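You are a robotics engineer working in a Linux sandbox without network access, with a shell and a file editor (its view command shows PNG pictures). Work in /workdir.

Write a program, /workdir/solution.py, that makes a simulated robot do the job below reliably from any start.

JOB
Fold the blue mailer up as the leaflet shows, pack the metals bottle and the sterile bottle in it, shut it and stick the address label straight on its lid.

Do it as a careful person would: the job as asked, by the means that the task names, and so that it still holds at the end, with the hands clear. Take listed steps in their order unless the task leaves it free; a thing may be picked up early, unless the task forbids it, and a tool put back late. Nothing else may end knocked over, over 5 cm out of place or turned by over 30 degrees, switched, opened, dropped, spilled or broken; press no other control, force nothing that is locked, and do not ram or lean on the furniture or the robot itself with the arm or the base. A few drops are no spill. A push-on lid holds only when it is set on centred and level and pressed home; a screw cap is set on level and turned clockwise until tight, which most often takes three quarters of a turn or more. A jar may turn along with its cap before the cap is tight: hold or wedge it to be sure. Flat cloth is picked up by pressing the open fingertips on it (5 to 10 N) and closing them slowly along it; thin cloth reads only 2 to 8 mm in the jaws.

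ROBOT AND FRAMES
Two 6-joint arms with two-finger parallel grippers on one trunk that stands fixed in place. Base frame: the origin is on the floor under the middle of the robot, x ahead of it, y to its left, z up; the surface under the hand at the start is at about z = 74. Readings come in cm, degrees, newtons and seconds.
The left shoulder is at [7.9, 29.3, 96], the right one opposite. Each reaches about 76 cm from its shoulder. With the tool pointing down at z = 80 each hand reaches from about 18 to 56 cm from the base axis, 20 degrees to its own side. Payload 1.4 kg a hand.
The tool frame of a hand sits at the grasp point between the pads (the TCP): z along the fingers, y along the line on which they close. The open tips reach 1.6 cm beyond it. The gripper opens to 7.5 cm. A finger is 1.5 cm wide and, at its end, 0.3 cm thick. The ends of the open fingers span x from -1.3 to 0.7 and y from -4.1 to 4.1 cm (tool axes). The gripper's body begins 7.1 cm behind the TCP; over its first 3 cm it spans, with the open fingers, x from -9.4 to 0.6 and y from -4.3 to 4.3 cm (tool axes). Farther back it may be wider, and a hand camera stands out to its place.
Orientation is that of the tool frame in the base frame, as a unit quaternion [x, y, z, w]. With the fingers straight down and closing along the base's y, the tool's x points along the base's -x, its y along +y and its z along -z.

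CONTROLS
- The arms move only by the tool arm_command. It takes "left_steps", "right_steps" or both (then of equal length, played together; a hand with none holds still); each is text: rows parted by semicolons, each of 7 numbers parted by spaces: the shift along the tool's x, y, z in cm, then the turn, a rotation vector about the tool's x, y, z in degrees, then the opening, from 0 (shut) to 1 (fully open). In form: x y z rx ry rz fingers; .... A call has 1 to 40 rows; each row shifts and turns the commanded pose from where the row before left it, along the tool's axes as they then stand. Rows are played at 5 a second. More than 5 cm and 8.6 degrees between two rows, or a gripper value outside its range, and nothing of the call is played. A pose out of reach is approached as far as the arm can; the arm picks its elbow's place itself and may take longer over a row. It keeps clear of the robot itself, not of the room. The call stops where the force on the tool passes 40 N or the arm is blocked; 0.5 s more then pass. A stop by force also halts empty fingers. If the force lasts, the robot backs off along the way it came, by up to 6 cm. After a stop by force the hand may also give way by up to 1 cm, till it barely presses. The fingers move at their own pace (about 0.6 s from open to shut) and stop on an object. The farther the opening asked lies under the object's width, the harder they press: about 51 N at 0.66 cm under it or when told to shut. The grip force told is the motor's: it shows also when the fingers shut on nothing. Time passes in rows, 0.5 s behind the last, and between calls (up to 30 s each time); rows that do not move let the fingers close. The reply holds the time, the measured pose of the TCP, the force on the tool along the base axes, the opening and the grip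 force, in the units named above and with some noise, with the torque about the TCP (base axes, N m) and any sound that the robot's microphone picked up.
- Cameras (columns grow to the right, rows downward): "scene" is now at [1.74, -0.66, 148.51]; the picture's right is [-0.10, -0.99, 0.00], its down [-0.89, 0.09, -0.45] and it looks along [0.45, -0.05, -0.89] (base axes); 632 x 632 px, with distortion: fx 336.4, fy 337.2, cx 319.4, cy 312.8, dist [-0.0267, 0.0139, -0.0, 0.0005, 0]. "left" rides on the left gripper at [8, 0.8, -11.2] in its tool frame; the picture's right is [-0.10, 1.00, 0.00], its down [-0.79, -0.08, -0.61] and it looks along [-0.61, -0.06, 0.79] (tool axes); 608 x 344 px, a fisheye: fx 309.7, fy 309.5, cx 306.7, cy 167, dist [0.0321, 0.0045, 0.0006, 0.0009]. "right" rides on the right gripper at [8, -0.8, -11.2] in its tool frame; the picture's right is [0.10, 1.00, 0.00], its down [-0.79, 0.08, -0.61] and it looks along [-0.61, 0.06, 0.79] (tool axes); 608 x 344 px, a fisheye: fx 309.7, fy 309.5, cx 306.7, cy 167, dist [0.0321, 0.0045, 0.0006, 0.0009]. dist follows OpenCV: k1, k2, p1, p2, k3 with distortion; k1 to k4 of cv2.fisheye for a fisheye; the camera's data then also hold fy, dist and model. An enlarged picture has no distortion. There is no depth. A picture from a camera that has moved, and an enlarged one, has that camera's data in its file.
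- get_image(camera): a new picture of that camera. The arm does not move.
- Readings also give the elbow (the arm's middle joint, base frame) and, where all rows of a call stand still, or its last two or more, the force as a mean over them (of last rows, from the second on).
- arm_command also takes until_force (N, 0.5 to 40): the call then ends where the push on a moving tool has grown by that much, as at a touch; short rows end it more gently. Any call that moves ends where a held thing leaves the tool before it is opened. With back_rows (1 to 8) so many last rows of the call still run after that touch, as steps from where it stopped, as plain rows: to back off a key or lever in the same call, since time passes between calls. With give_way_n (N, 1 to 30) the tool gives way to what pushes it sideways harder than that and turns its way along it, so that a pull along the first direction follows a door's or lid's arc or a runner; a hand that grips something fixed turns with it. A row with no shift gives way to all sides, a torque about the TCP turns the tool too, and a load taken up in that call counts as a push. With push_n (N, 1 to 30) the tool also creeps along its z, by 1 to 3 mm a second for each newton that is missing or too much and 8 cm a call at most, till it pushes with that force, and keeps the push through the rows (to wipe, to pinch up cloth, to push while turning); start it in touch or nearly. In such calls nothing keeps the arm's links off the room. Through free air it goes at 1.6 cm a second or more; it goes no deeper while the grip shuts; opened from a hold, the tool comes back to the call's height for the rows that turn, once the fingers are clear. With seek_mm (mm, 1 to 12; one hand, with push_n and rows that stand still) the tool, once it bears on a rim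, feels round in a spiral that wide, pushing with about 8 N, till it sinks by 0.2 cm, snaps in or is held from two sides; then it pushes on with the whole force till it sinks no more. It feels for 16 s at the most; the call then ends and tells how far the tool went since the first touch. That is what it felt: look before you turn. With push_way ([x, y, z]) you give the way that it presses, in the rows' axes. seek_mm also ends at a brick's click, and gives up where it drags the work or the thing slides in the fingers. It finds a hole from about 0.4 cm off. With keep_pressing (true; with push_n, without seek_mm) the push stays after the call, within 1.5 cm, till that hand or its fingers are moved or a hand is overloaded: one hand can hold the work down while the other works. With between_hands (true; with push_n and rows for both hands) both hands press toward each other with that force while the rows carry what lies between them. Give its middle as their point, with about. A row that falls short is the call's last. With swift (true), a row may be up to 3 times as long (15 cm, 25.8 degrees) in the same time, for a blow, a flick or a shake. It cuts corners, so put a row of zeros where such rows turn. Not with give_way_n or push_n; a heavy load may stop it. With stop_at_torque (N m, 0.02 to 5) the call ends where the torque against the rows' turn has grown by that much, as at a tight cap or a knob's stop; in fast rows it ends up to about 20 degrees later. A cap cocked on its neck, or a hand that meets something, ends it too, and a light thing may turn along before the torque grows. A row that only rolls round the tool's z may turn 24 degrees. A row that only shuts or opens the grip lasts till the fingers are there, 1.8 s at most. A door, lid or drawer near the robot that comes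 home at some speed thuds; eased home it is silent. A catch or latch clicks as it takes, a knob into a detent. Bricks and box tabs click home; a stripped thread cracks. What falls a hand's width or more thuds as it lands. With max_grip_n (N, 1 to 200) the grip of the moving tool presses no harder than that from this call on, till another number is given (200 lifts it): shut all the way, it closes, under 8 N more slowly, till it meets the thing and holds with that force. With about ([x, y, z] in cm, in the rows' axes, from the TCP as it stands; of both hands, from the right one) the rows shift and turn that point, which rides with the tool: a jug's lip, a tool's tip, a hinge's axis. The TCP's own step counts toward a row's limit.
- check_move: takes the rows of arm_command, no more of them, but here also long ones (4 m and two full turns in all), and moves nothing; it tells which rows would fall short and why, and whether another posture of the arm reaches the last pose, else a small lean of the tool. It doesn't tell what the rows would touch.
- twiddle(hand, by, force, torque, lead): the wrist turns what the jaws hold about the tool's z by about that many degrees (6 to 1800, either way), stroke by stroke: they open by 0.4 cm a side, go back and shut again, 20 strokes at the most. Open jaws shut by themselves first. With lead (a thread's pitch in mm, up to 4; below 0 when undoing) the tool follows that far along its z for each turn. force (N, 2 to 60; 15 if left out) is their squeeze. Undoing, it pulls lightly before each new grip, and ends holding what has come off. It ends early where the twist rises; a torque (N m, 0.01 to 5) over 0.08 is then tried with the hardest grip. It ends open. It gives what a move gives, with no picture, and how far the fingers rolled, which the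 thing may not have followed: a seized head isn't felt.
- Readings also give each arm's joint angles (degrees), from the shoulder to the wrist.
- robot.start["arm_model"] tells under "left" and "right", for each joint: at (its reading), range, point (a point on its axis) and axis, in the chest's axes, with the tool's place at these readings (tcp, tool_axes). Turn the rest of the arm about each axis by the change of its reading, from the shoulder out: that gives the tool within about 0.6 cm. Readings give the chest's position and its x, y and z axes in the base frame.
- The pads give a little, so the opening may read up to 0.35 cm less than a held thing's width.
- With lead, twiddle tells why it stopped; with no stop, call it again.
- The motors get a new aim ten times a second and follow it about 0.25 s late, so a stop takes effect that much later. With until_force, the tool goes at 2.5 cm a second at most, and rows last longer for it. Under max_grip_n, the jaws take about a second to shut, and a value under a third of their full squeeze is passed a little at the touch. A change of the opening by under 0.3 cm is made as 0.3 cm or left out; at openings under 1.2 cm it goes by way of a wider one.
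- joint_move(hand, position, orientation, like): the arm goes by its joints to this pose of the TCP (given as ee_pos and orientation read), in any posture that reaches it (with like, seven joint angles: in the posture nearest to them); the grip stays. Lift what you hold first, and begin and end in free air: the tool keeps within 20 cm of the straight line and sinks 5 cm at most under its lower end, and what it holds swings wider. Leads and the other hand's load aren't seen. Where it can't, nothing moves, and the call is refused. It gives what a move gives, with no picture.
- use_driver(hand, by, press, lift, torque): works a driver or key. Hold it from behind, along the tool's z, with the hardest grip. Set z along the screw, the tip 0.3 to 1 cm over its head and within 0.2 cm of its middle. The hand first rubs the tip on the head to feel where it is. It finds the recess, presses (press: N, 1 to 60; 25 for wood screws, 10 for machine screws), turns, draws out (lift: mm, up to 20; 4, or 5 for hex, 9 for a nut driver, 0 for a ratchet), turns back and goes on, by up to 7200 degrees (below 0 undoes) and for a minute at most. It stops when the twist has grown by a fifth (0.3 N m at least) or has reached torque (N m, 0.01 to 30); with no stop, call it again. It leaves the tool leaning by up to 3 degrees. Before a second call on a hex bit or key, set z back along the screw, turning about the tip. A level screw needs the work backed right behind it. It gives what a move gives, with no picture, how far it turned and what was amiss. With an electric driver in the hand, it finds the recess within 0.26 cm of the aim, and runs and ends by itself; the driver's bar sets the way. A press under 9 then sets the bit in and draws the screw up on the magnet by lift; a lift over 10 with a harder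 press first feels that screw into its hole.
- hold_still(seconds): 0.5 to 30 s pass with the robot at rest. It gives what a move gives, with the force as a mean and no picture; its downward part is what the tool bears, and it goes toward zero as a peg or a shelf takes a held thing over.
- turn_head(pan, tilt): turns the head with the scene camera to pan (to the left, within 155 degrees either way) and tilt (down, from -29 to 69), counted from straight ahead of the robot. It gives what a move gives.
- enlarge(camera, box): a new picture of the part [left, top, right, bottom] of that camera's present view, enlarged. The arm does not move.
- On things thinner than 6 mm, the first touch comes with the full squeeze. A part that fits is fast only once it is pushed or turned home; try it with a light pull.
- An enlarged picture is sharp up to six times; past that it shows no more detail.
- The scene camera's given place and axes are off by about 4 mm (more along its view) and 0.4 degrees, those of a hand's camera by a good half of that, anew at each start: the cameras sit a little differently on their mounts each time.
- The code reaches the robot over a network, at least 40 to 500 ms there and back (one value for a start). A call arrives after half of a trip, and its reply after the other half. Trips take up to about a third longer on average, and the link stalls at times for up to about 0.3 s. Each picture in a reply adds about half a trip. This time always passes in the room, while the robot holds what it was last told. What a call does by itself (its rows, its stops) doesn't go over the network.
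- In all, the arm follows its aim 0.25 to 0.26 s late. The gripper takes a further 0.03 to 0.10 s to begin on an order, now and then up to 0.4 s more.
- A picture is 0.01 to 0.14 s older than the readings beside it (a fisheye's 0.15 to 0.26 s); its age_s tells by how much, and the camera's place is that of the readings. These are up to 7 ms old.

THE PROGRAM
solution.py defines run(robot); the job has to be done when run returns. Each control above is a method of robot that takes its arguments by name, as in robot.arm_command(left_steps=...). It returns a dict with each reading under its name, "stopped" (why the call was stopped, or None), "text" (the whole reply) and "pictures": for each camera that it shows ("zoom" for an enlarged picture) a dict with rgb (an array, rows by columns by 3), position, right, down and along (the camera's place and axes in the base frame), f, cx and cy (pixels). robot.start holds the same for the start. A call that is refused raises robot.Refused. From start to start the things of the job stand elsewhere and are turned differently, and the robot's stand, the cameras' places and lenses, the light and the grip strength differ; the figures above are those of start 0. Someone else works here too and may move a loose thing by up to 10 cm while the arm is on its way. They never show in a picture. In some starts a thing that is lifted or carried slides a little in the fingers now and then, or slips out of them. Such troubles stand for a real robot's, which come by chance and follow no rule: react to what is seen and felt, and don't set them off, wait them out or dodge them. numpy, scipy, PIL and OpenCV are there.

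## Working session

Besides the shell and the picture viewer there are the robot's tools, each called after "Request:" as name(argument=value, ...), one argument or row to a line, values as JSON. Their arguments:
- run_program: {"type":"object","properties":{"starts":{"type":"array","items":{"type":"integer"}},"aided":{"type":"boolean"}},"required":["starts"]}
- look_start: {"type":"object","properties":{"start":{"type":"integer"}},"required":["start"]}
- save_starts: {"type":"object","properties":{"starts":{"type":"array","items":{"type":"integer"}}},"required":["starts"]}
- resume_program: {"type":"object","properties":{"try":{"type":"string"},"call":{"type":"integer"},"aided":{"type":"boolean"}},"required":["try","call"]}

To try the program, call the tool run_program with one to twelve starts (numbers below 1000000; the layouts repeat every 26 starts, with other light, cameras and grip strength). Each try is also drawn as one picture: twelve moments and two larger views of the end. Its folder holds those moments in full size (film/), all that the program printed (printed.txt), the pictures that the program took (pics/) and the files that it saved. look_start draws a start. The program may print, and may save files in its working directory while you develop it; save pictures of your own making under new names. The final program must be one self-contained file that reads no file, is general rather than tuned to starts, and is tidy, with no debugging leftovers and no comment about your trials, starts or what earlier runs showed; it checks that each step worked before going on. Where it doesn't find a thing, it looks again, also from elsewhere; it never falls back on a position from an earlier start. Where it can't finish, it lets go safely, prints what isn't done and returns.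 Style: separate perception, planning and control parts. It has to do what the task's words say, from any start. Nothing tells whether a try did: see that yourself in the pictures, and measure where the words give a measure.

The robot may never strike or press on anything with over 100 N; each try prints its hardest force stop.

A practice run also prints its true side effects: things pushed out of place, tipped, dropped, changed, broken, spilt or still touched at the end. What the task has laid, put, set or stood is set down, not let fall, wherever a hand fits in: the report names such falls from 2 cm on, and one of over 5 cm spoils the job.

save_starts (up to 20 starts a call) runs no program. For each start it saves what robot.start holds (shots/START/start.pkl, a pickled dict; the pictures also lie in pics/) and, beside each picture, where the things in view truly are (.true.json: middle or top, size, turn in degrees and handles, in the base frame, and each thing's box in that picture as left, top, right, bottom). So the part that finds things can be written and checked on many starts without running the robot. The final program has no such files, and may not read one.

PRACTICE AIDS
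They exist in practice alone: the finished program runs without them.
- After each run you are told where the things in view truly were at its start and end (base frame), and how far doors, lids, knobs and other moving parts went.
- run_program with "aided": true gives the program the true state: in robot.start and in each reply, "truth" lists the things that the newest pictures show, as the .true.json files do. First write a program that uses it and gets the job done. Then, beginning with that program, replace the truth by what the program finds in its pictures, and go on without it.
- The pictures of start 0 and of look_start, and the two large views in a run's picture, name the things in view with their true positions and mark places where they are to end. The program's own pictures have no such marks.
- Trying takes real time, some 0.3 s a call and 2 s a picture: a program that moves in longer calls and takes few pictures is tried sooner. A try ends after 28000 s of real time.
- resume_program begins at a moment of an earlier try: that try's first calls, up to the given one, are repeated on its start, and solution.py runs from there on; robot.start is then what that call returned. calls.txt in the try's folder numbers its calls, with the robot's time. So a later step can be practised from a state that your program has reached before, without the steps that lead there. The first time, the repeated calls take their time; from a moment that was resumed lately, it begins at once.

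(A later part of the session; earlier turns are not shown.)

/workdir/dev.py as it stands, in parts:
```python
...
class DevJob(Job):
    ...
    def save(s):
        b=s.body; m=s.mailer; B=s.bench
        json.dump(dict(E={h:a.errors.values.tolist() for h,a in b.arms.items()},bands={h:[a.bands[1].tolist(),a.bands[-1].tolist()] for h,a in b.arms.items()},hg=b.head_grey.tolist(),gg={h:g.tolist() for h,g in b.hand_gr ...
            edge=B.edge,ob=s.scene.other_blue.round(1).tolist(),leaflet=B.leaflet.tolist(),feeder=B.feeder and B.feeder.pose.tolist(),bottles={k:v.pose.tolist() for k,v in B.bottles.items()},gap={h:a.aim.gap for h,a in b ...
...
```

```bash
cd /workdir && python3 - <<'E'
import glob,os
from PIL import Image,ImageDraw
N=['036_scene','037_zoom','041_zoom','054_zoom','058_zoom','076_zoom','080_scene','081_zoom']
S=Image.new('RGB',(4*420,2*420))
for k,n in enumerate(N):
    im=Image.open(f'runs/152_start289/pics/{n}.png').convert('RGB')
    if 'scene' in n: im=im.crop((160,160,480,480))
    im=im.resize((420,420)); ImageDraw.Draw(im).text((4,4),n,fill='yellow'); S.paste(im,(k%4*420,k//4*420))
S.save('sheet2.png')
E
grep -n "^def turning_path" -B32 -A75 p/30_planning.py | cut -c1-140; ls runs | grep -E "start(3|29|55|81|107|133|211|237|263|289)$"
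```

```text
238-            least, best = total, shift
239-    return mailer.moved(*(mailer.origin + best)[:2], mailer.yaw), least
240-
241-
242-# ---- Sliding the mailer ----
243-
244-MIDDLE = np.array([0, 4.0, 0])
245-PRESS_SPOTS = np.array([spot for spot in grid(np.arange(-16.5, 17, 3), np.arange(-7, 23, 2.9))
246-                        if (panel_at(spot + 2.7 * np.array([(cos(a), sin(a)) for a in range(15, 360, 30)])) >= 0).sum() > 10])
247-
248-
249-def in_the_way(chains, bottle, card, needs):
250-    """Whether a bottle is too near to some points of card, or to the aims that the hands need."""
251-    balls = bottle_balls(bottle)
252-    return distance(card, balls) < 1.0 or any(clearance(chains[hand], hand, aim, balls) < 1.5
253-                                              for hand, aims in needs.items() for aim in aims)
254-
255-
256-def dragging(aims, press):
257-    """Aims for fingertips that press on card and drag it along, with the force that this takes."""
258-    return [aim.but(push=0.5 * press * (aim.tip - before.tip) / max(0.3, np.linalg.norm(aim.tip - before.tip)) - press * Z)
259-            for before, aim in zip(aims, aims[1:])]
260-
261-
262-def straight_path(start, middle, turn):
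263-    """Poses of the mailer on a straight slide that takes its middle to a point and turns it about that."""
264-    first = start.world(MIDDLE)
265-    count = int(max(np.linalg.norm(middle - first) / 2, abs(turn) / 8)) + 1
266-    return [start.moved(*(first + part * (middle - first) - rot(Z, start.yaw + part * turn) @ MIDDLE)[:2], start.yaw + part * turn)
267-            for part in np.linspace(0, 1, count + 1)]
268-
269-
270:def turning_path(start, goal, bench):
271-    """Poses of the flat blank on a short way to a goal that keeps it on the table and clear of what stands there."""
272-    rim = np.c_[np.vstack([points[::4] for points in SCATTER.values()]), np.zeros(sum(len(p[::4]) for p in SCATTER.values()))]
273-    fixed, loose = bench.fixed(), bench.loose()
274-    fixed = fixed[fixed[:, 2] < TABLE + 1]
275-    end, turn = goal.world(MIDDLE), wrap(goal.yaw - start.yaw)
276-    turns = [turn] + [turn - np.copysign(360, turn)] * bool(abs(turn) > 110)
277-    paths = [straight_path(start, end, turn) for turn in turns]
278-    for turn, via, share in itertools.product(turns, grid(range(34, 55, 4), range(-6, 23, 4), [TABLE]), (0, 0.5, 1)):
279-        first = straight_path(start, via, share * turn)
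280-        paths.append(first + straight_path(first[-1], end, (1 - share) * turn)[1:])
281-
282-    def cost(path):
283-        cards = [pose.world(rim) for pose in path]
284-        return len(path) + 3 * (distance(np.vstack(cards[::2]), loose) < 1.5) + sum(
285-            3 * max(0, 1.5 - distance(card, fixed)) + 2 * max(0, bench.edge + 10 - pose.world(MIDDLE)[0])
286-            for pose, card in zip(path, cards))
287-
288-    least, best = np.inf, None
289-    for path in sorted(paths, key=len):
290-        total = cost(path) if len(path) < least else np.inf
291-        if total < least:
292-            least, best = total, path
293-    return best
294-
295-
296-def turning_stroke(chains, path, bench):
297-    """Aims with which a fingertip of each hand, pressed on the flat blank, takes it farthest along a path."""
298-    places = np.array([pose.world(np.c_[PRESS_SPOTS, np.full(len(PRESS_SPOTS), CARD + 0.35)]) for pose in path])
299-    axes, fixed = {hand: rot(Z, FACING) @ attitude(hand, 22, 15, 60) for hand in HANDS}, bench.fixed()
300-
301-    def steps(hand, tips):
302-        def fits(aim):
303-            return (aim.tip[0] > bench.edge + 1.5 and room(chains[hand], aim) > 8
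304-                    and clearance(chains[hand], hand, aim, fixed) > 1)
305-        return len(list(itertools.takewhile(fits, (Aim(tip, axes[hand], 0) for tip in tips))))
306-
307-    left, right = (np.array([steps(hand, tips) for tips in places.transpose(1, 0, 2)]) for hand in HANDS)
308-    abreast = np.cumprod(places[:, :, None, 1] - places[:, None, :, 1] > 12, axis=0).sum(0)
309-    span = cdist(PRESS_SPOTS, PRESS_SPOTS)
310-    counts = np.minimum(np.minimum(left[:, None], right), abreast) * (span > 17)
311-    pair = np.unravel_index((counts - abs(span - 24) / 20).argmax(), counts.shape)
312-    if counts[pair] < 2:
313-        raise Trouble('the hands cannot get at the blank to turn it')
314-    return {hand: [Aim(tip, axes[hand], 0) for tip in places[:counts[pair], spot]] for hand, spot in zip(HANDS, pair)}
315-
316-
317-PIN_APPROACH = [(0, -3, 10), (0, -0.5, 4), (0, 0, 1)]
318-OPEN_APPROACH = [(4, -1, 11), (0, 0, 1)]
319-TIPPED_APPROACH = [(0, 2.5, 15), (0, 2.2, 5), (0, 0.7, 2.5), (0, 0, 1)]
320-
321-
322-def base_pin(mailer, hand, out=4.6, gap=5.5, lean=0.0, forward=28.0):
323-    """Fingertips standing on the base, clear of raised walls."""
324-    axes = across(hand, lean, forward)
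325-    return mailer.aim((SIDE[hand] * out, -0.5, CARD + standoff(axes, Z)), axes, gap)
326-
327-
328-def at_side_wall(mailer, hand, off=0.0, force=0.0):
329-    """Shut fingers so far off the outside of a side wall, or pressing on it."""
330-    return mailer.aim((SIDE[hand] * (9.9 + off), 0, 2.4), across(hand, 25, 20), 0, -SIDE[hand] * force * X)
331-
332-
333-def on_front_wall(mailer, hand, gap=0.0, tilt=0.0):
334-    """Jaws astride the front wall; a tilt lifts the mailer's far end, about the crease on the hand's own side."""
335-    pivot, turn = SIDE[hand] * 9.58 * X, rot(Y, SIDE[hand] * tilt)
336-    return mailer.aim(pivot + turn @ ((SIDE[hand] * 4.5, -5.3, 2.7) - pivot), turn @ attitude(hand, 28, 0, 90), gap)
337-
338-
339-def towing_hand(chains, path, balls):
340-    """The hand that best takes the mailer along a path by its front wall."""
341-    def ease(hand):
342-        aims = [on_front_wall(pose, hand) for pose in path]
343-        return min(min(room(chains[hand], aim), 6 * clearance(chains[hand], hand, aim, balls)) for aim in aims)
344-    angles = path[0].angles
345-    return max(HANDS, key=lambda hand: ease(hand) - 20 * (angles[hand + ' outer'] > 30 and angles[hand + ' top'] < 80))
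012_start3
127_start107
128_start107
130_start133
131_start211
144_start237
147_start263
152_start289
```

View /workdir/sheet2.png

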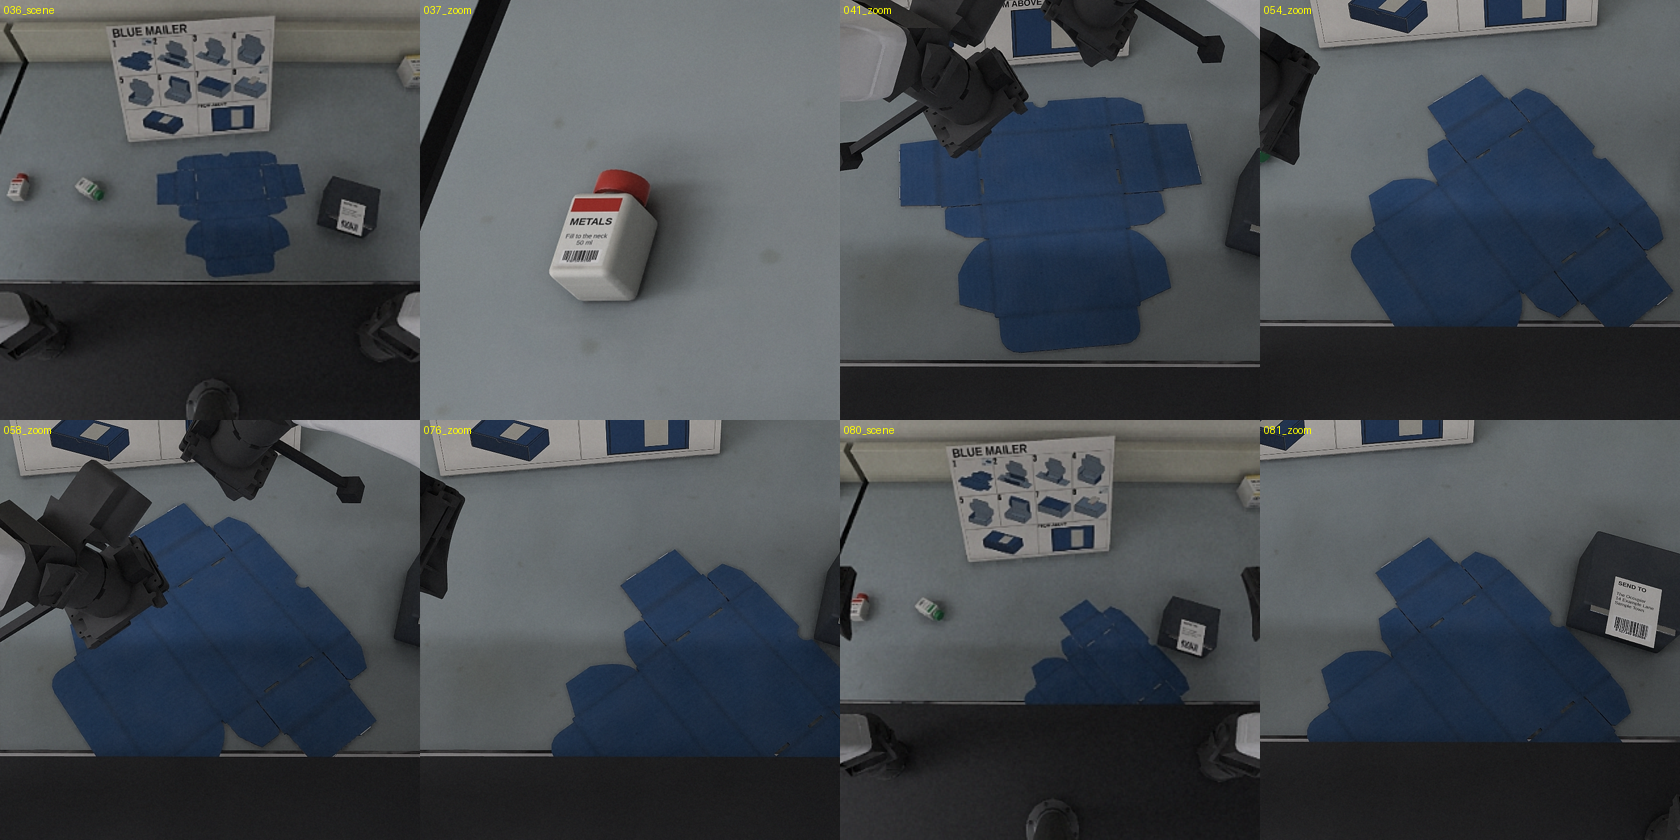

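```bash
cd /workdir && cp solution.py sol_152.py; for r in 144_start237 147_start263 131_start211; do echo $r; sed -n '/^== 1/,/^== 2/p' runs/$r/log.txt | grep "^ [a-z!]\|STOP" | cut -c1-170; done; cat full.sh b.sh; sed -n '/def play/,/^def /p' dev.py | head -30; grep -n "slide" dev.py; grep -n "def best_place" -A28 p/30_planning.py
```

```text
144_start237
 slide#12-22 14/23 -> [  40.   -8. -367.]
 look#25 (42.1 -8.6 18)d[-0.1 -0.1]+0 ov0.98 
 slide#25-35 15/17 -> [  36.   -5. -447.]
 look#38 (37.6 -9.9 -39)d[-0.1 -0.1]-0 ov0.98 
 slide#38-47 9/9 -> [  36.   -4. -462.]
 look#50 (35.2 -7.3 -73)d[-0.1 -0.1]+0 ov0.99 
 slide#50-59 5/5 -> [  36.   -4. -457.]
 look#62 (35.3 -5.0 -88)d[-0.1 -0.1]+0 ov0.98 
147_start263
 slide#13-23 14/23 -> [  40.   -8. -367.]
 look#26 (41.8 -8.9 9)d[-0.  -0.1]-1 ov0.98 
 slide#26-35 13/15 -> [  36.   -5. -446.]
 look#38 (37.5 -9.8 -52)d[-0.  -0.1]-1 ov0.98 
 slide#38-47 11/11 -> [  36.   -4. -462.]
 look#50 (34.9 -6.7 -76)d[-0. -0.]-0 ov0.98 
 slide#50-59 4/4 -> [  36.   -4. -455.]
 look#62 (35.5 -4.7 -88)d[-0. -0.]-0 ov0.98 
131_start211
#!/bin/bash
./r.sh 0 9 "" "" "DETAIL=('raise_side','lock_side','push_round','pinch_wing','hold_lid','let_go_of_wing','let_go_of_lid','shut','carry','take_label','lay_label','rub_label','prise','slide','tow','pin','unpin','withdraw','travel','shift','bend_lid'); j.on=('',); b.joints=True"
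#!/bin/bash
cat p/[0-9]*.py dev.py "$@" > solution.py; python3 -m py_compile solution.py; date
    def play(s,first=0,last=99):
        for i,(name,step) in enumerate(s.steps().items()):
            if first<=i<=last:
                t0=time.process_time(); n=s.body.n; log('==',i,name)
                try: step()
                except Trouble as e: print('GAVE UP',i,name,'#%d'%s.body.n,e); log('GAVE UP',e); s.hands.withdraw(); break
                except Exception: print(traceback.format_exc()[-900:]); break
                s.save(); log('   done #%d t%.0f cpu%.0f'%(s.body.n,s.body.reply.get('time',0),time.process_time()-t0))
        else: print('THROUGH #%d'%s.body.n)
def begin(robot,S=None):
104:for _n,_f in dict(calibrate=lambda s,r,h:'%s %.2f %s %s'%(h,r,s.arms[h].errors.offset,s.arms[h].errors.base),slide=lambda s,r,st,p,f:'%d/%d -> %s'%(len(next(iter(st.values()))),len(p),s.scene.mailer.pose.round()),
212:def best_place(chains, mailer, bench, needs, from_edge=6.0, ample=9.0):
213-    """Where the mailer is best moved to for a step, and what that costs.
214-
215-    Needs holds each hand's aims in that step; ample is the room that the arms should have there.
216-    """
217-    card, fixed, loose = mailer.cloud()[::3], bench.fixed(), bench.loose()
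218-
219-    def shift_cost(shift):
220-        ahead = mailer.origin[0] + shift[0] - bench.edge
221-        return ((4 + 0.2 * np.linalg.norm(shift)) * shift.any() + 30 * max(0, from_edge - ahead) + 1.5 * max(0, 8 - ahead)
222-                + 10 * max(0, 1.5 - distance(card + shift, fixed)) + 3 * (distance(card + shift, loose) < 1.5))
223-
224-    def cost(shift, total, limit):
225-        for hand, aims in needs.items():
226-            aims = [aim.but(shift, push=aim.push) for aim in aims]
227-            total += max(0, ample - min(room(chains[hand], aim) for aim in aims)) ** 2 / 10
228-            total += sum(max(0, -aim.push[2] - chains[hand].most_press(aim)) for aim in aims if aim.push[2] < -15)
229-            if total < limit:
230-                total += 6 * max(0, 2 - min(clearance(chains[hand], hand, aim, fixed) for aim in aims)) ** 1.5
231-        return total
232-
233-    shifts = np.vstack([np.zeros(3), grid(np.arange(30, 50), np.arange(-14, 23, 2), [TABLE]) - mailer.origin])
234-    least, best = np.inf, None
235-    for first, shift in sorted(((shift_cost(shift), shift) for shift in shifts), key=lambda pair: pair[0]):
236-        total = cost(shift, first, least) if first < least else first
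237-        if total < least:
238-            least, best = total, shift
239-    return mailer.moved(*(mailer.origin + best)[:2], mailer.yaw), least
240-sed: can't read runs/131_start211/log.txt: No such file or directory
```

```bash
cd /workdir && cat r.sh; ./r.sh 0 1 "" "" "DETAIL=('carry','slide','pin','unpin','withdraw','travel'); j.on=('',); b.joints=True"; tail -8 solution.py
```

```text
#!/bin/bash
# r.sh first last [run call] [python lines run before play]
S=None; [ -n "$3" ] && S=$(sed 's/null/None/g' $(ls -d runs/$3*|head -1)/state$(printf %04d $4).json)
printf 'S=%s\ndef run(robot):\n    global LOUD,DETAIL\n    j=begin(robot,S); b=j.body\n    %s\n    j.play(%s,%s)\n' "$S" "${5:-pass}" $1 $2 > exp/_r.py; ./b.sh exp/_r.py
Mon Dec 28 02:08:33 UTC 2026
    if S: j.load(S)
    return j
S=None
def run(robot):
    global LOUD,DETAIL
    j=begin(robot,S); b=j.body
    DETAIL=('carry','slide','pin','unpin','withdraw','travel'); j.on=('',); b.joints=True
    j.play(0,1)
```

Request:
run_program(
  starts=[289],
  aided=true,
)

```text
start 289: the program ran to its end; ended at 160 s after 66 calls; force stops 0; side effects: none; picture: runs/153_start289/film.png
truly, at the start (base frame, cm): blue mailer middle [46.2, -5.0, 74.1], turned 95.0 degrees; metals bottle middle [33.2, 21.1, 75.7], turned -41.0 degrees; blue mailer inside top [45.8, -5.0, 74.2], turned 95.0 degrees; sterile bottle middle [43.4, 32.2, 75.7], turned 148.0 degrees; address label middle [32.9, -32.7, 81.5], turned -109.0 degrees; blue mailer left back ear middle [39.6, -17.2, 74.1], turned to 0.0 degrees (shut 90.0, open 0.0); blue mailer left lid wing middle [31.5, -16.9, 74.1], turned to 0.0 degrees (shut 90.0, open 0.0); label feeder middle [37.0, -34.1, 77.7], turned -109.0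 degrees; blue mailer left outer wall middle [47.3, -17.0, 74.1], turned to 0.0 degrees (shut 90.0, open 0.0); blue mailer left wall top middle [47.5, -19.8, 74.1], turned to 0.0 degrees (shut 90.0, open 0.0); blue mailer lid middle [30.8, -6.3, 74.1], turned to -0.0 degrees (shut 90.0, open 0.0); blue mailer back wall middle [38.5, -5.6, 74.1], turned to -0.0 degrees (shut 90.0, open 0.0); blue mailer left inner wall middle [47.7, -22.4, 74.1], turned to 0.0 degrees (shut 90.0, open 0.0); blue mailer tuck flap middle [23.5, -6.9, 74.1], turned to -0.0 degrees (shut 90.0, open 0.0); blue mailer right lid wing middle [29.7, 4.2, 74.1], turned to 0.0 degrees (shut 90.0, open 0.0); blue mailer left front ear middle [54.9, -15.9, 74.1], turned to -0.0 degrees (shut 90.0, open 0.0)
truly, at the end (base frame, cm): blue mailer middle [35.4, 1.3, 74.1], turned -93.0 degrees; metals bottle middle [44.0, 51.7, 75.7], turned -89.0 degrees; blue mailer inside top [35.8, 1.3, 74.2], turned -93.0 degrees; sterile bottle middle [43.4, 32.2, 75.7], turned 148.0 degrees; address label middle [32.9, -32.7, 81.5], turned -109.0 degrees; label feeder middle [37.0, -34.1, 77.7], turned -109.0 degrees; blue mailer right inner wall middle [34.5, -16.1, 74.1], turned to -0.0 degrees (shut 90.0, open 0.0); blue mailer left inner wall middle [36.3, 18.8, 74.1], turned to 0.0 degrees (shut 90.0, open 0.0); blue mailer right wall top middle [34.6, -13.5, 74.1], turned to 0.6 degrees (shut 90.0, open 0.0); blue mailer left wall top middle [36.1, 16.2, 74.1], turned to 0.0 degrees (shut 90.0, open 0.0); blue mailer right outer wall middle [34.7, -10.7, 74.1], turned to -0.0 degrees (shut 90.0, open 0.0); blue mailer left outer wall middle [36.0, 13.4, 74.1], turned to 0.0 degrees (shut 90.0, open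 0.0); blue mailer left front ear middle [28.3, 13.4, 74.1], turned to 0.0 degrees (shut 90.0, open 0.0); blue mailer right front ear middle [27.1, -9.9, 74.1], turned to 0.1 degrees (shut 90.0, open 0.0); blue mailer right back ear middle [42.4, -10.7, 74.1], turned to 0.1 degrees (shut 90.0, open 0.0); blue mailer left back ear middle [43.6, 12.6, 74.1], turned to 0.3 degrees (shut 90.0, open 0.0)
truly, parts that move: blue mailer left back ear turns from 90 (shut) to 0 (open) degrees: 0 at the start, 0 to 0.3 on the way, 0.3 at the end; blue mailer left lid wing turns from 90 (shut) to 0 (open) degrees: 0 at the start, 0 to 0.4 on the way, 0.4 at the end; blue mailer left outer wall turns from 90 (shut) to 0 (open) degrees: 0 at the start, 0 to 0.1 on the way, 0 at the end; blue mailer left wall top turns from 90 (shut) to 0 (open) degrees: 0 at the start, 0 to 0.1 on the way, 0 at the end; blue mailer lid turns from 90 (shut) to 0 (open) degrees: -0 at the start, -0 to -0 on the way, -0 at the end; blue mailer back wall turns from 90 (shut) to 0 (open) degrees: -0 at the start, -0 to -0 on the way, 0 at the end; blue mailer left inner wall turns from 90 (shut) to 0 (open) degrees: 0 at the start, 0 to 0 on the way, 0 at the end; blue mailer tuck flap turns from 90 (shut) to 0 (open) degrees: -0 at the start, -0 to 0.2 on the way, 0.2 at the end
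THROUGH #66
```

```bash
cd /workdir && sed -n '/^== 1/,$p' runs/153_start289/log.txt | cut -c1-190 | grep -v "^ *q" | tail -62; cat runs/152_start289/calls.txt | sed -n 28,69p | awk '{printf "%s:%s:%s ",$1,$2,$4}'
```

```text
       aim [ -5.4 -25.5  17. ] push [0. 0. 0.] q [-13.   3. 115.  58.  68. -43.] lag [ 0.3  0.1 -0.4  0.4 -0.   0.1] trim [0. 0. 0. 0. 0. 0.] off 0.3 1 8
 look#41 (37.2 -8.2 36)d[ 0.4 -0.6]-0 ov0.91 
   42  L[ 4.4 16.2 10.4]0.0/38 <-2 F[0. 1. 1.] | [0.  0.7] 0
       aim [ 4.5 16.1 10.5] push [0. 0. 0.] q [ 40.   7. 128.  20.  82. -21.] lag [-0.1 -0.1 -0.2 -0.   0.1  0. ] trim [0. 0. 0. 0. 0. 0.] off 0.7 1 7
   43  L[ 4.5 16.2 10.4]0.0/38 <-2 F[0. 0. 0.] R[10.8 -4.1 11.4]0.0/39 <-26 F[-2. -1. -1.] | [0.  0.7] 0
       aim [10.5 -4.2 10.5] push [0. 0. 0.] q [ 29.  36.  83.  36.  78. -32.] lag [-0.3  0.8  0.8 -0.6 -0.2  0.3] trim [0. 0. 0. 0. 0. 0.] off 1.0 1 12
   45  L[ 4.4 19.   1.6]0.0/38 <-2 F[-2. -1.  3.] R[10.4 -1.4  1.3]0.0/38 <-24 F[-0. -0.  1.] | [0.  0.7] 0
       aim [ 4.5 19.1  1.5] push [0. 0. 0.] q [ 38.  17. 144.  -5.  81. -23.] lag [-0.1  0.3 -0.3  0.3  0.2  0.2] trim [0. 0. 0. 0. 0. 0.] off 0.7 1 10
       aim [10.5 -1.2  1.5] push [0. 0. 0.] q [ 32.  45.  93.  18.  79. -29.] lag [ 0.1 -0.4  0.1 -0.1 -0.   0.1] trim [0. 0. 0. 0. 0. 0.] off 1.3 1 10
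   46  L[ 4.5 18.9  0.9]0.0/39 <-1 F[ 0.  1. 14.] R[10.9 -1.3  1.1]0.0/38 <-25 F[ 1. -1. 10.] | [0.  0.7] 0
       aim [ 4.5 19.1  0.5] push [ 0.   0.  -6.3] q [ 39.  19. 144.  -7.  82. -22.] lag [-0.1  0.7  0.3 -0.7 -0.2 -0.1] trim [0. 0. 0. 0. 0. 0.] off 3.9 7 4
       aim [10.5 -1.2  0.5] push [ 0.   0.  -6.3] q [ 32.  46.  93.  17.  79. -29.] lag [ 0.   0.4  0.7 -0.7 -0.1  0.1] trim [0. 0. 0. 0. 0. 0.] off 5.8 9 4
   47  L[ 4.5 18.8  1. ]0.0/38 <-1 F[1. 0. 8.] R[10.9 -1.4  1.3]0.0/39 <-25 F[-2.  0.  7.] | [0.  0.7] 0
       aim [ 4.5 18.9  0.9] push [ 0.  0. -9.] q [ 39.  19. 144.  -7.  82. -22.] lag [-0.3  0.2  0.   0.1 -0.1 -0.4] trim [0. 0. 0. 0. 0. 0.] off 2.9 6 2
       aim [10.9 -1.3  1.1] push [ 0.  0. -9.] q [ 32.  46.  93.  17.  79. -29.] lag [ 0.3  0.3  0.1 -0.2 -0.   0.1] trim [0. 0. 0. 0. 0. 0.] off 4.0 8 2
   48  L[ 4.6 18.7  1. ]0.0/38 <-1 F[-0.  1. 10.] R[10.9 -1.4  1.3]0.0/38 <-25 F[-4. -0. 10.] | [0.  0.7] 0
       aim [ 4.5 18.8  1. ] push [ 0.  0. -9.] q [ 39.  19. 144.  -7.  82. -22.] lag [ 0.   0.   0.1 -0.1 -0.2 -0.1] trim [0. 0. 0. 0. 0. 0.] off 3.2 6 2
       aim [10.9 -1.4  1.3] push [ 0.  0. -9.] q [ 32.  46.  93.  17.  79. -29.] lag [-0.1 -0.   0.   0.1 -0.1 -0.1] trim [0. 0. 0. 0. 0. 0.] off 5.2 8 2
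   49  L[20.1 -2.2  0.8]0.0/39 <-0 F[-0.  9.  8.] R[-2.3 -3.9  1.3]0.0/39 <-23 F[ 4. -5.  9.] | [-1.   4.6] -85
       aim [19.1 -3.2  1. ] push [-1.5 -4.2 -9. ] q [ 29.  62.  62.  31.  78. -32.] lag [ 1.   2.4 -5.8  4.2 -0.4  1.5] trim [0. 0. 0. 0. 0. 0.] off 4.7 6 40
       aim [-2.1 -3.   1.3] push [-2.6  3.7 -9. ] q [ 26.  27. 128.   6.  77. -34.] lag [ 1.1 -0.7  1.9 -3.1 -0.6  1.1] trim [0. 0. 0. 0. 0. 0.] off 5.7 11 40
   50  L[19.7 -3.2  0.7]0.0/39 <-0 F[-0.  9.  9.] R[-2.8 -3.2  1.3]0.0/39 <-23 F[ 4. -6. 11.] | [-0.8  5.1] -89
       aim [19.1 -3.2  1. ] push [-1.5 -4.2 -9. ] q [ 30.  65.  57.  34.  79. -31.] lag [ 0.1 -0.1 -0.7  1.5 -1.1  0.4] trim [0. 0. 0. 0. 0. 0.] off 5.1 6 4
       aim [-2.1 -3.   1.3] push [-2.6  3.7 -9. ] q [ 28.  26. 130.   5.  78. -32.] lag [-0.2  0.3  0.3 -2.4 -1.3 -0.3] trim [0. 0. 0. 0. 0. 0.] off 5.4 10 4
   51  L[ 4.1 16.7 10.5]0.0/39 <25 F[-0.  0. -3.] R[11.1 -5.1 11.1]0.0/38 <15 F[ 2.  0. -4.] | [ 2.4 -2.4] 18
       aim [ 4.3 16.7 10.7] push [0. 0. 0.] q [ 32.  52.  58.  45.  81. -29.] lag [ 0.1 -0.1 -0.1 -0.3 -0.3  0.1] trim [0. 0. 0. 0. 0. 0.] off 2.6 3 13
       aim [10.9 -4.8 11.3] push [0. 0. 0.] q [ 29.   5. 127.  27.  79. -32.] lag [ 0.1 -0.3 -0.1 -0.3  0.  -0. ] trim [0. 0. 0. 0. 0. 0.] off 1.3 2 13
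 slide#41-51 15/19 -> [  35.   -1. -431.]
   52  R[11.  -5.  11.1]0.0/38 <15 F[ 0. -0. -2.] | [ 2.4 -2.4] 18
       aim [-25.3   6.4  17. ] push [0. 0. 0.] q [  2.   0. 118.  52.  70. -28.] lag [ 0.3 -0.3  0.1 -0.4 -0.2  0.3] trim [0. 0. 0. 0. 0. 0.] off 0.8 2 12
   53  | [ 2.4 -2.4] 18
       aim [ 24.  -10.2  17. ] push [0. 0. 0.] q [ -4.   1. 118.  54.  69. -34.] lag [ 0.1  0.2 -0.5  0.4 -0.   0.4] trim [0. 0. 0. 0. 0. 0.] off 0.4 1 7
 look#54 (34.2 -5.2 -53)d[ 0.7 -0.7]-0 ov0.96 
   55  L[-7.5 13.1 10.9]0.0/39 <27 F[-0.  0. -0.] | [-1.  -0.1] 0
       aim [-7.5 13.2 10.5] push [0. 0. 0.] q [ 30.  19. 111.  25.  78. -31.] lag [-0.2  1.2 -0.6  0.3 -0.1 -0.1] trim [0. 0. 0. 0. 0. 0.] off 1.8 3 8
   56  L[-7.4 13.2 11. ]0.0/38 <27 F[ 0. -0. -1.] R[10.4 -1.3 10.9]0.0/39 <10 F[-0. -1. -1.] | [-1.  -0.1] 0
       aim [10.5 -1.3 10.5] push [0. 0. 0.] q [ 22.  13. 118.  26.  75. -39.] lag [-0.2  0.9 -0.  -0.2 -0.   0.3] trim [0. 0. 0. 0. 0. 0.] off 1.6 3 7
   58  L[-7.6 16.   1.4]0.0/38 <26 F[ 0. -0.  2.] R[10.5  1.3  1.3]0.0/38 <10 F[ 2. -1.  2.] | [-1.  -0.1] 0
       aim [-7.5 16.2  1.5] push [0. 0. 0.] q [ 25.  34. 115.   9.  76. -35.] lag [-0.   0.  -0.4  0.3  0.2  0.2] trim [0. 0. 0. 0. 0. 0.] off 1.0 1 9
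       aim [10.5  1.7  1.5] push [0. 0. 0.] q [ 23.  32. 119.   8.  76. -37.] lag [-0.1 -0.1 -0.5  0.  -0.4  0.1] trim [0. 0. 0. 0. 0. 0.] off 0.7 1 9
   59  L[-7.2 16.2  0.9]0.0/38 <27 F[ 1. -0.  9.] R[10.6  1.8  1.2]0.0/39 <9 F[ 0. -2. 14.] | [-1.  -0.1] 0
       aim [-7.5 16.2  0.5] push [ 0.   0.  -6.3] q [ 25.  35. 115.   8.  76. -35.] lag [-0.1  0.5 -0.1  0.2 -0.   0. ] trim [0. 0. 0. 0. 0. 0.] off 4.7 8 4
       aim [10.5  1.7  0.5] push [ 0.   0.  -6.3] q [ 23.  32. 119.   8.  76. -37.] lag [-0.1  1.   0.2 -1.  -0.3 -0.1] trim [0. 0. 0. 0. 0. 0.] off 4.7 8 4
   60  L[-7.1 16.3  0.9]0.0/39 <27 F[2. 2. 7.] R[10.7  1.9  1.3]0.0/38 <9 F[-1.  2.  8.] | [-1.  -0.1] 0
       aim [-7.2 16.2  0.9] push [ 0.  0. -9.] q [ 26.  35. 115.   8.  76. -35.] lag [-0.3  0.1  0.2  0.1 -0.  -0. ] trim [0. 0. 0. 0. 0. 0.] off 3.7 6 2
       aim [10.6  1.8  1.2] push [ 0.  0. -9.] q [ 23.  32. 119.   8.  76. -37.] lag [ 0.1  0.3  0.1 -0.  -0.1  0. ] trim [0. 0. 0. 0. 0. 0.] off 4.0 7 2
   61  L[-7.1 16.3  0.9]0.0/38 <27 F[ 2. -1.  6.] R[10.6  1.9  1.3]0.0/39 <9 F[ 0.  1. 12.] | [-1.  -0.1] 0
       aim [-7.1 16.3  0.9] push [ 0.  0. -9.] q [ 25.  35. 115.   7.  77. -35.] lag [ 0.1  0.1 -0.1  0.2 -0.1 -0.1] trim [0. 0. 0. 0. 0. 0.] off 2.8 5 2
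       aim [10.7  1.9  1.3] push [ 0.  0. -9.] q [ 23.  32. 119.   8.  76. -37.] lag [-0.1 -0.   0.1 -0.2  0.1  0.3] trim [0. 0. 0. 0. 0. 0.] off 5.1 9 2
   62  L[ 2.8 22.5  0.7]0.0/38 <27 F[-8. -2.  8.] R[ 3.5 -1.2  1.4]0.0/39 <10 F[5. 2. 8.] | [-4.5  4.9] -40
       aim [ 2.6 22.1  0.9] push [ 4.5  0.6 -9. ] q [ 25.  56.  76.  25.  77. -35.] lag [ 0.1  0.1 -1.3  2.5 -0.6  0.2] trim [0. 0. 0. 0. 0. 0.] off 3.2 4 21
       aim [ 3.5 -1.   1.3] push [-4.5 -0.2 -9. ] q [ 34.  26. 130.   2.  80. -27.] lag [-0.2  0.3 -0.  -0.5 -0.3  0.1] trim [0. 0. 0. 0. 0. 0.] off 4.0 7 21
   63  L[-7.9 13.5 10.5]0.0/38 <19 F[ 1.  5. -1.] R[10.9 -1.5 11.1]0.0/39 <24 F[ 1.  1. -3.] | [ 0.8 -0.4] 9
       aim [-7.7 13.6 10.7] push [0. 0. 0.] q [ 26.  39.  80.  36.  77. -35.] lag [ 0.1  0.3 -0.9  0.6 -0.2  0.2] trim [0. 0. 0. 0. 0. 0.] off 1.2 1 13
       aim [10.6 -1.4 11.4] push [0. 0. 0.] q [ 38.   7. 126.  23.  82. -23.] lag [-0.  -0.  -0.4 -0.1 -0.1  0.2] trim [0. 0. 0. 0. 0. 0.] off 1.5 2 13
 slide#54-63 8/8 -> [  36.    2. -462.]
   64  R[10.9 -1.6 11.2]0.0/38 <24 F[ 0.  1. -3.] | [ 0.8 -0.4] 9
       aim [-24.8  -8.3  17. ] push [0. 0. 0.] q [ -5.   1. 118.  54.  69. -35.] lag [ 0.3 -0.1 -0.7  0.5 -0.2  0.1] trim [0. 0. 0. 0. 0. 0.] off 0.7 2 11
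   65  | [ 0.8 -0.4] 9
       aim [26.1  2.5 17. ] push [0. 0. 0.] q [  4.  -0. 118.  51.  71. -26.] lag [ 0.1  0.2 -0.1  0.2 -0.3 -0.1] trim [0. 0. 0. 0. 0. 0.] off 0.2 2 7
 look#66 (36.0 0.9 -93)d[ 0.6 -0.4]-0 ov0.96 
   done #66 t0 cpu12
28:60.1:get_image 29:60.7:enlarge 30:66.1:arm_command 31:71.0:arm_command 32:71.4:enlarge 33:74.6:arm_command 34:76.3:arm_command 35:77.6:arm_command 36:78.8:arm_command 37:86.8:arm_command 38:90.3:arm_command 39:93.3:arm_command 40:96.0:arm_command 41:96.4:enlarge 42:100.9:arm_command 43:104.4:arm_command 44:104.8:enlarge 45:107.9:arm_command 46:109.5:arm_command 47:110.8:arm_command 48:112.1:arm_command 49:120.8:arm_command 50:122.5:arm_command 51:124.5:arm_command 52:127.2:arm_command 53:129.1:arm_command 54:131.7:arm_command 55:134.4:arm_command 56:135.5:joint_move 57:138.4:arm_command 58:138.8:enlarge 59:142.5:arm_command 60:145.9:arm_command 61:146.2:get_image 62:147.5:enlarge 63:151.4:arm_command 64:154.8:arm_command 65:155.2:enlarge 66:159.1:arm_command 67:162.4:arm_command 68:162.8:get_image 69:163.9:enlarge 
```

```bash
cd /workdir && ls runs/152_start289/film; cat > solution.py <<'E'
def run(robot):
    s=robot.start
    print({k:s[k] for k in s if k.startswith(('left_','right_','stopped'))})
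    print(s['text'][:600])
    r=robot.enlarge(camera='scene',box=[220,220,480,420])
    print([(t['name'],t.get('middle'),t.get('turn')) for t in r['truth'] if t['name']=='blue mailer'])
    robot.get_image(camera='left'); robot.get_image(camera='right')
E
sed -n '/^== 1/,$p' runs/153_start289/log.txt | cut -c1-150 | grep -v "^ *aim" | head -34
```

```text
00_0s.png
01_9s.png
02_17s.png
03_33s.png
04_52s.png
05_60s.png
06_78s.png
07_93s.png
08_121s.png
09_134s.png
10_155s.png
11_164s.png
== 1 laying the blank square
   14  L[25.  13.   9.3]7.2/0 <11 F[-0.  0.  2.] | [0.7 0.6] 0
   17  L[27.6 11.2  0.6]7.2/0 <10 F[-0.  0.  1.] | [0.7 0.6] 0
   18  L[27.6 10.8  0.5]3.4/15 <10 F[-0.  3.  1.] | [0.7 0.6] 0
   19  L[27.7 11.1  4.8]3.4/15 <11 F[ 1.  0. -2.] | [0.7 0.6] 0
   20  L[57.6 -2.6  4.8]3.4/15 <-1 F[-3.  4.  0.] | [0.7 0.6] 0
   22  L[57.7 -2.5  1.3]3.4/15 <-1 F[ 1. -0.  2.] | [0.7 0.6] 0
   23  L[57.6 -2.4  0.7]3.4/15 <-1 F[-0.  1.  5.] | [0.7 0.6] 0
   24  L[57.6 -2.3  0.7]4.6/0 <-1 F[-0.  1. -2.] | [0.7 0.6] 0
   25  L[57.6  0.3 12.3]4.6/0 <-1 F[-1. -0. -1.] | [0.7 0.6] 0
 carry#13-25 metals  left (15, 0, 0, 0) -> [ 45.  52. -90.]
   26  | [0.7 0.6] 0
 find#29 metals  [ 45.  50. -91.] d [ 0.6 -1.4] -2
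   30  L[10.3  4.2 11.3]0.0/39 <-25 F[ 1.  0. -2.] | [0.7 0.6] 0
   31  L[10.1  4.1 11.4]0.0/39 <-25 F[ 0. -0. -0.] R[-4.2 -7.2 11.4]0.0/39 <-22 F[-0.  1. -1.] | [0.7 0.6] 0
   33  L[10.6  7.5  1.5]0.0/38 <-24 F[ 0. -2.  1.] R[-4.5 -4.3  1.7]0.0/38 <-22 F[-0. -1.  2.] | [0.7 0.6] 0
   34  L[10.3  7.3  0.9]0.0/38 <-24 F[-2. -1.  8.] R[-4.5 -4.5  1.1]0.0/39 <-22 F[1. 0. 9.] | [0.7 0.6] 0
   35  L[10.2  7.3  1. ]0.0/38 <-24 F[-2. -4.  6.] R[-4.4 -4.6  1.3]0.0/39 <-22 F[ 1. -0.  8.] | [0.7 0.6] 0
   36  L[10.2  7.2  1.1]0.0/38 <-24 F[-0. -0. 10.] R[-4.4 -4.6  1.3]0.0/38 <-22 F[ 1. -0. 10.] | [0.7 0.6] 0
   37  L[8.7 2.2 0.9]0.0/38 <-24 F[6. 1. 8.] R[-4.2 16.3  1.4]0.0/38 <-20 F[-2. -6. 10.] | [-1.1 10.2] -59
   38  L[10.4  4.6 10.7]0.0/38 <12 F[ 1.  1. -2.] R[-4.5 -7.6 11.2]0.0/39 <-18 F[-0.  2. -2.] | [ 2.  -1.9] 28
 slide#29-38 12/23 -> [  35.   -6. -352.]
   39  L[ 2.2 25.8 16.9]0.0/38 <6 F[ 1. -2.  1.] R[-4.5 -7.6 11.2]0.0/38 <-18 F[-2. -0. -2.] | [ 2.  -1.9] 28
   40  L[ 2.1 25.8 16.8]0.0/38 <6 F[ 1. -1.  1.] R[ -5.4 -25.6  16.9]0.0/38 <-13 F[-4.  2. -2.] | [ 2.  -1.9] 28
 look#41 (37.2 -8.2 36)d[ 0.4 -0.6]-0 ov0.91 
   42  L[ 4.4 16.2 10.4]0.0/38 <-2 F[0. 1. 1.] | [0.  0.7] 0
   43  L[ 4.5 16.2 10.4]0.0/38 <-2 F[0. 0. 0.] R[10.8 -4.1 11.4]0.0/39 <-26 F[-2. -1. -1.] | [0.  0.7] 0
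   45  L[ 4.4 19.   1.6]0.0/38 <-2 F[-2. -1.  3.] R[10.4 -1.4  1.3]0.0/38 <-24 F[-0. -0.  1.] | [0.  0.7] 0
   46  L[ 4.5 18.9  0.9]0.0/39 <-1 F[ 0.  1. 14.] R[10.9 -1.3  1.1]0.0/38 <-25 F[ 1. -1. 10.] | [0.  0.7] 0
   47  L[ 4.5 18.8  1. ]0.0/38 <-1 F[1. 0. 8.] R[10.9 -1.4  1.3]0.0/39 <-25 F[-2.  0.  7.] | [0.  0.7] 0
   48  L[ 4.6 18.7  1. ]0.0/38 <-1 F[-0.  1. 10.] R[10.9 -1.4  1.3]0.0/38 <-25 F[-4. -0. 10.] | [0.  0.7] 0
   49  L[20.1 -2.2  0.8]0.0/39 <-0 F[-0.  9.  8.] R[-2.3 -3.9  1.3]0.0/39 <-23 F[ 4. -5.  9.] | [-1.   4.6] -85
   50  L[19.7 -3.2  0.7]0.0/39 <-0 F[-0.  9.  9.] R[-2.8 -3.2  1.3]0.0/39 <-23 F[ 4. -6. 11.] | [-0.8  5.1] -89
   51  L[ 4.1 16.7 10.5]0.0/39 <25 F[-0.  0. -3.] R[11.1 -5.1 11.1]0.0/38 <15 F[ 2.  0. -4.] | [ 2.4 -2.4] 18
```

Request:
resume_program(
  try="152_start289",
  call=48,
  aided=true,
)

```text
start 289: the program ran to its end; ended at 114 s after 3 calls; force stops 0; side effects: kit mailer lid is still touched; kit mailer right side is still touched; picture: runs/154_start289/film.png
truly, at the start (base frame, cm): blue mailer middle [46.2, -5.0, 74.1], turned 95.0 degrees; metals bottle middle [33.2, 21.1, 75.7], turned -41.0 degrees; blue mailer inside top [45.8, -5.0, 74.2], turned 95.0 degrees; sterile bottle middle [43.4, 32.2, 75.7], turned 148.0 degrees; address label middle [32.9, -32.7, 81.5], turned -109.0 degrees; blue mailer left back ear middle [39.6, -17.2, 74.1], turned to 0.0 degrees (shut 90.0, open 0.0); blue mailer left lid wing middle [31.5, -16.9, 74.1], turned to 0.0 degrees (shut 90.0, open 0.0); label feeder middle [37.0, -34.1, 77.7], turned -109.0 degrees; blue mailer left outer wall middle [47.3, -17.0, 74.1], turned to 0.0 degrees (shut 90.0, open 0.0); blue mailer left wall top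 middle [47.5, -19.8, 74.1], turned to 0.0 degrees (shut 90.0, open 0.0); blue mailer lid middle [30.8, -6.3, 74.1], turned to -0.0 degrees (shut 90.0, open 0.0); blue mailer back wall middle [38.5, -5.6, 74.1], turned to -0.0 degrees (shut 90.0, open 0.0); blue mailer left inner wall middle [47.7, -22.4, 74.1], turned to 0.0 degrees (shut 90.0, open 0.0); blue mailer tuck flap middle [23.5, -6.9, 74.1], turned to -0.0 degrees (shut 90.0, open 0.0); blue mailer right lid wing middle [29.7, 4.2, 74.1], turned to 0.0 degrees (shut 90.0, open 0.0); blue mailer left front ear middle [54.9, -15.9, 74.1], turned to -0.0 degrees (shut 90.0, open 0.0)
truly, at the end (base frame, cm): blue mailer middle [36.7, -7.6, 74.1], turned 36.0 degrees; blue mailer inside top [36.4, -7.3, 74.2], turned 36.0 degrees; sterile bottle middle [43.4, 32.2, 75.7], turned 148.0 degrees; address label middle [32.9, -32.7, 81.5], turned -109.0 degrees; blue mailer right outer wall middle [46.4, -0.5, 74.1], turned to 0.0 degrees (shut 90.0, open 0.0); blue mailer right front ear middle [50.6, -6.9, 74.1], turned to 0.1 degrees (shut 90.0, open 0.0); blue mailer tuck flap middle [23.2, 10.9, 74.1], turned to 0.2 degrees (shut 90.0, open 0.0); blue mailer right wall top middle [48.7, 1.1, 74.1], turned to 0.9 degrees (shut 90.0, open 0.0); blue mailer lid middle [27.5, 4.9, 74.1], turned to -0.0 degrees (shut 90.0, open 0.0); blue mailer right lid wing middle [36.0, 11.3, 74.1], turned to 0.4 degrees (shut 90.0, open 0.0); blue mailer right inner wall middle [50.8, 2.7, 74.1], turned to -0.0 degrees (shut 90.0, open 0.0); blue mailer right back ear middle [41.6, 5.4, 74.1], turned to 0.2 degrees (shut 90.0, open 0.0); blue mailer front wall middle [41.2, -13.9, 74.1], turned to 0.3 degrees (shut 90.0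, open 0.0); blue mailer back wall middle [32.1, -1.3, 74.1], turned to -0.0 degrees (shut 90.0, open 0.0); blue mailer left lid wing middle [18.9, -1.2, 74.1], turned to 0.1 degrees (shut 90.0, open 0.0); blue mailer left back ear middle [22.8, -8.3, 74.1], turned to 0.2 degrees (shut 90.0, open 0.0)
truly, parts that move: blue mailer left back ear turns from 90 (shut) to 0 (open) degrees: 0 at the start, 0 to 0.2 on the way, 0.2 at the end; blue mailer left lid wing turns from 90 (shut) to 0 (open) degrees: 0 at the start, 0 to 0.1 on the way, 0.1 at the end; blue mailer left outer wall turns from 90 (shut) to 0 (open) degrees: 0 at the start, 0 to 0 on the way, 0 at the end; blue mailer left wall top turns from 90 (shut) to 0 (open) degrees: 0 at the start, 0 to 0 on the way, -0 at the end; blue mailer lid turns from 90 (shut) to 0 (open) degrees: -0 at the start, -0 to -0 on the way, -0 at the end; blue mailer back wall turns from 90 (shut) to 0 (open) degrees: -0 at the start, -0 to -0 on the way, -0 at the end; blue mailer left inner wall turns from 90 (shut) to 0 (open) degrees: 0 at the start, 0 to 0 on the way, -0 at the end; blue mailer tuck flap turns from 90 (shut) to 0 (open) degrees: -0 at the start, -0 to 0.2 on the way, 0.2 at the end
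{'stopped': None, 'left_ee_pos': [28.65, 10.98, 75.7], 'left_orientation': [0.505, 0.835, -0.098, 0.194], 'left_wrist_force': [-0.5, -0.3, 9.4], 'left_wrist_torque': [-0.08, 0.04, 0.04], 'left_opening': 0.0, 'left_finger_force': 38.7, 'left_joint angles': [38.7, 18.9, 0.0, 143.8, -6.5, 82.0, -22.0], 'left_elbow': [14.2, 23.4, 121.0], 'right_ee_pos': [45.78, -3.61, 75.97], 'right_orientation': [-0.508, 0.831, 0.1, 0.201], 'right_wrist_force': [1.5, 0.2, 11.4], 'right_wrist_torque': [-0.06, 0.03, 0.06], 'right_opening': 0.0, 'right_finger_force': 38.3, 'right_joint angles': [32.2, 46.2, 0.0, 93.2, 16.9, 79.1, -28.3], 'right_elbow': [23.82, -18.81, 114.28]}
time: 112.1
left_ee_pos: [28.65, 10.98, 75.7]
left_orientation: [0.505, 0.835, -0.098, 0.194]
left_wrist_force: [-0.5, -0.3, 9.4]
left_wrist_torque: [-0.08, 0.04, 0.04]
left_opening: 0.0
left_finger_force: 38.7
left_joint angles: [38.7, 18.9, 0.0, 143.8, -6.5, 82.0, -22.0]
left_elbow: [14.2, 23.4, 121.0]
right_ee_pos: [45.78, -3.61, 75.97]
right_orientation: [-0.508, 0.831, 0.1, 0.201]
right_wrist_force: [1.5, 0.2, 11.4]
right_wrist_torque: [-0.06, 0.03, 0.06]
right_opening: 0.0
right_finger_force: 38.3
right_joint angles: [32.2, 46.2, 0.0, 93.2, 16.9, 79.1, -28.3]
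right_elbow: [23.82, -18.81,
[('blue mailer', None, None)]
```

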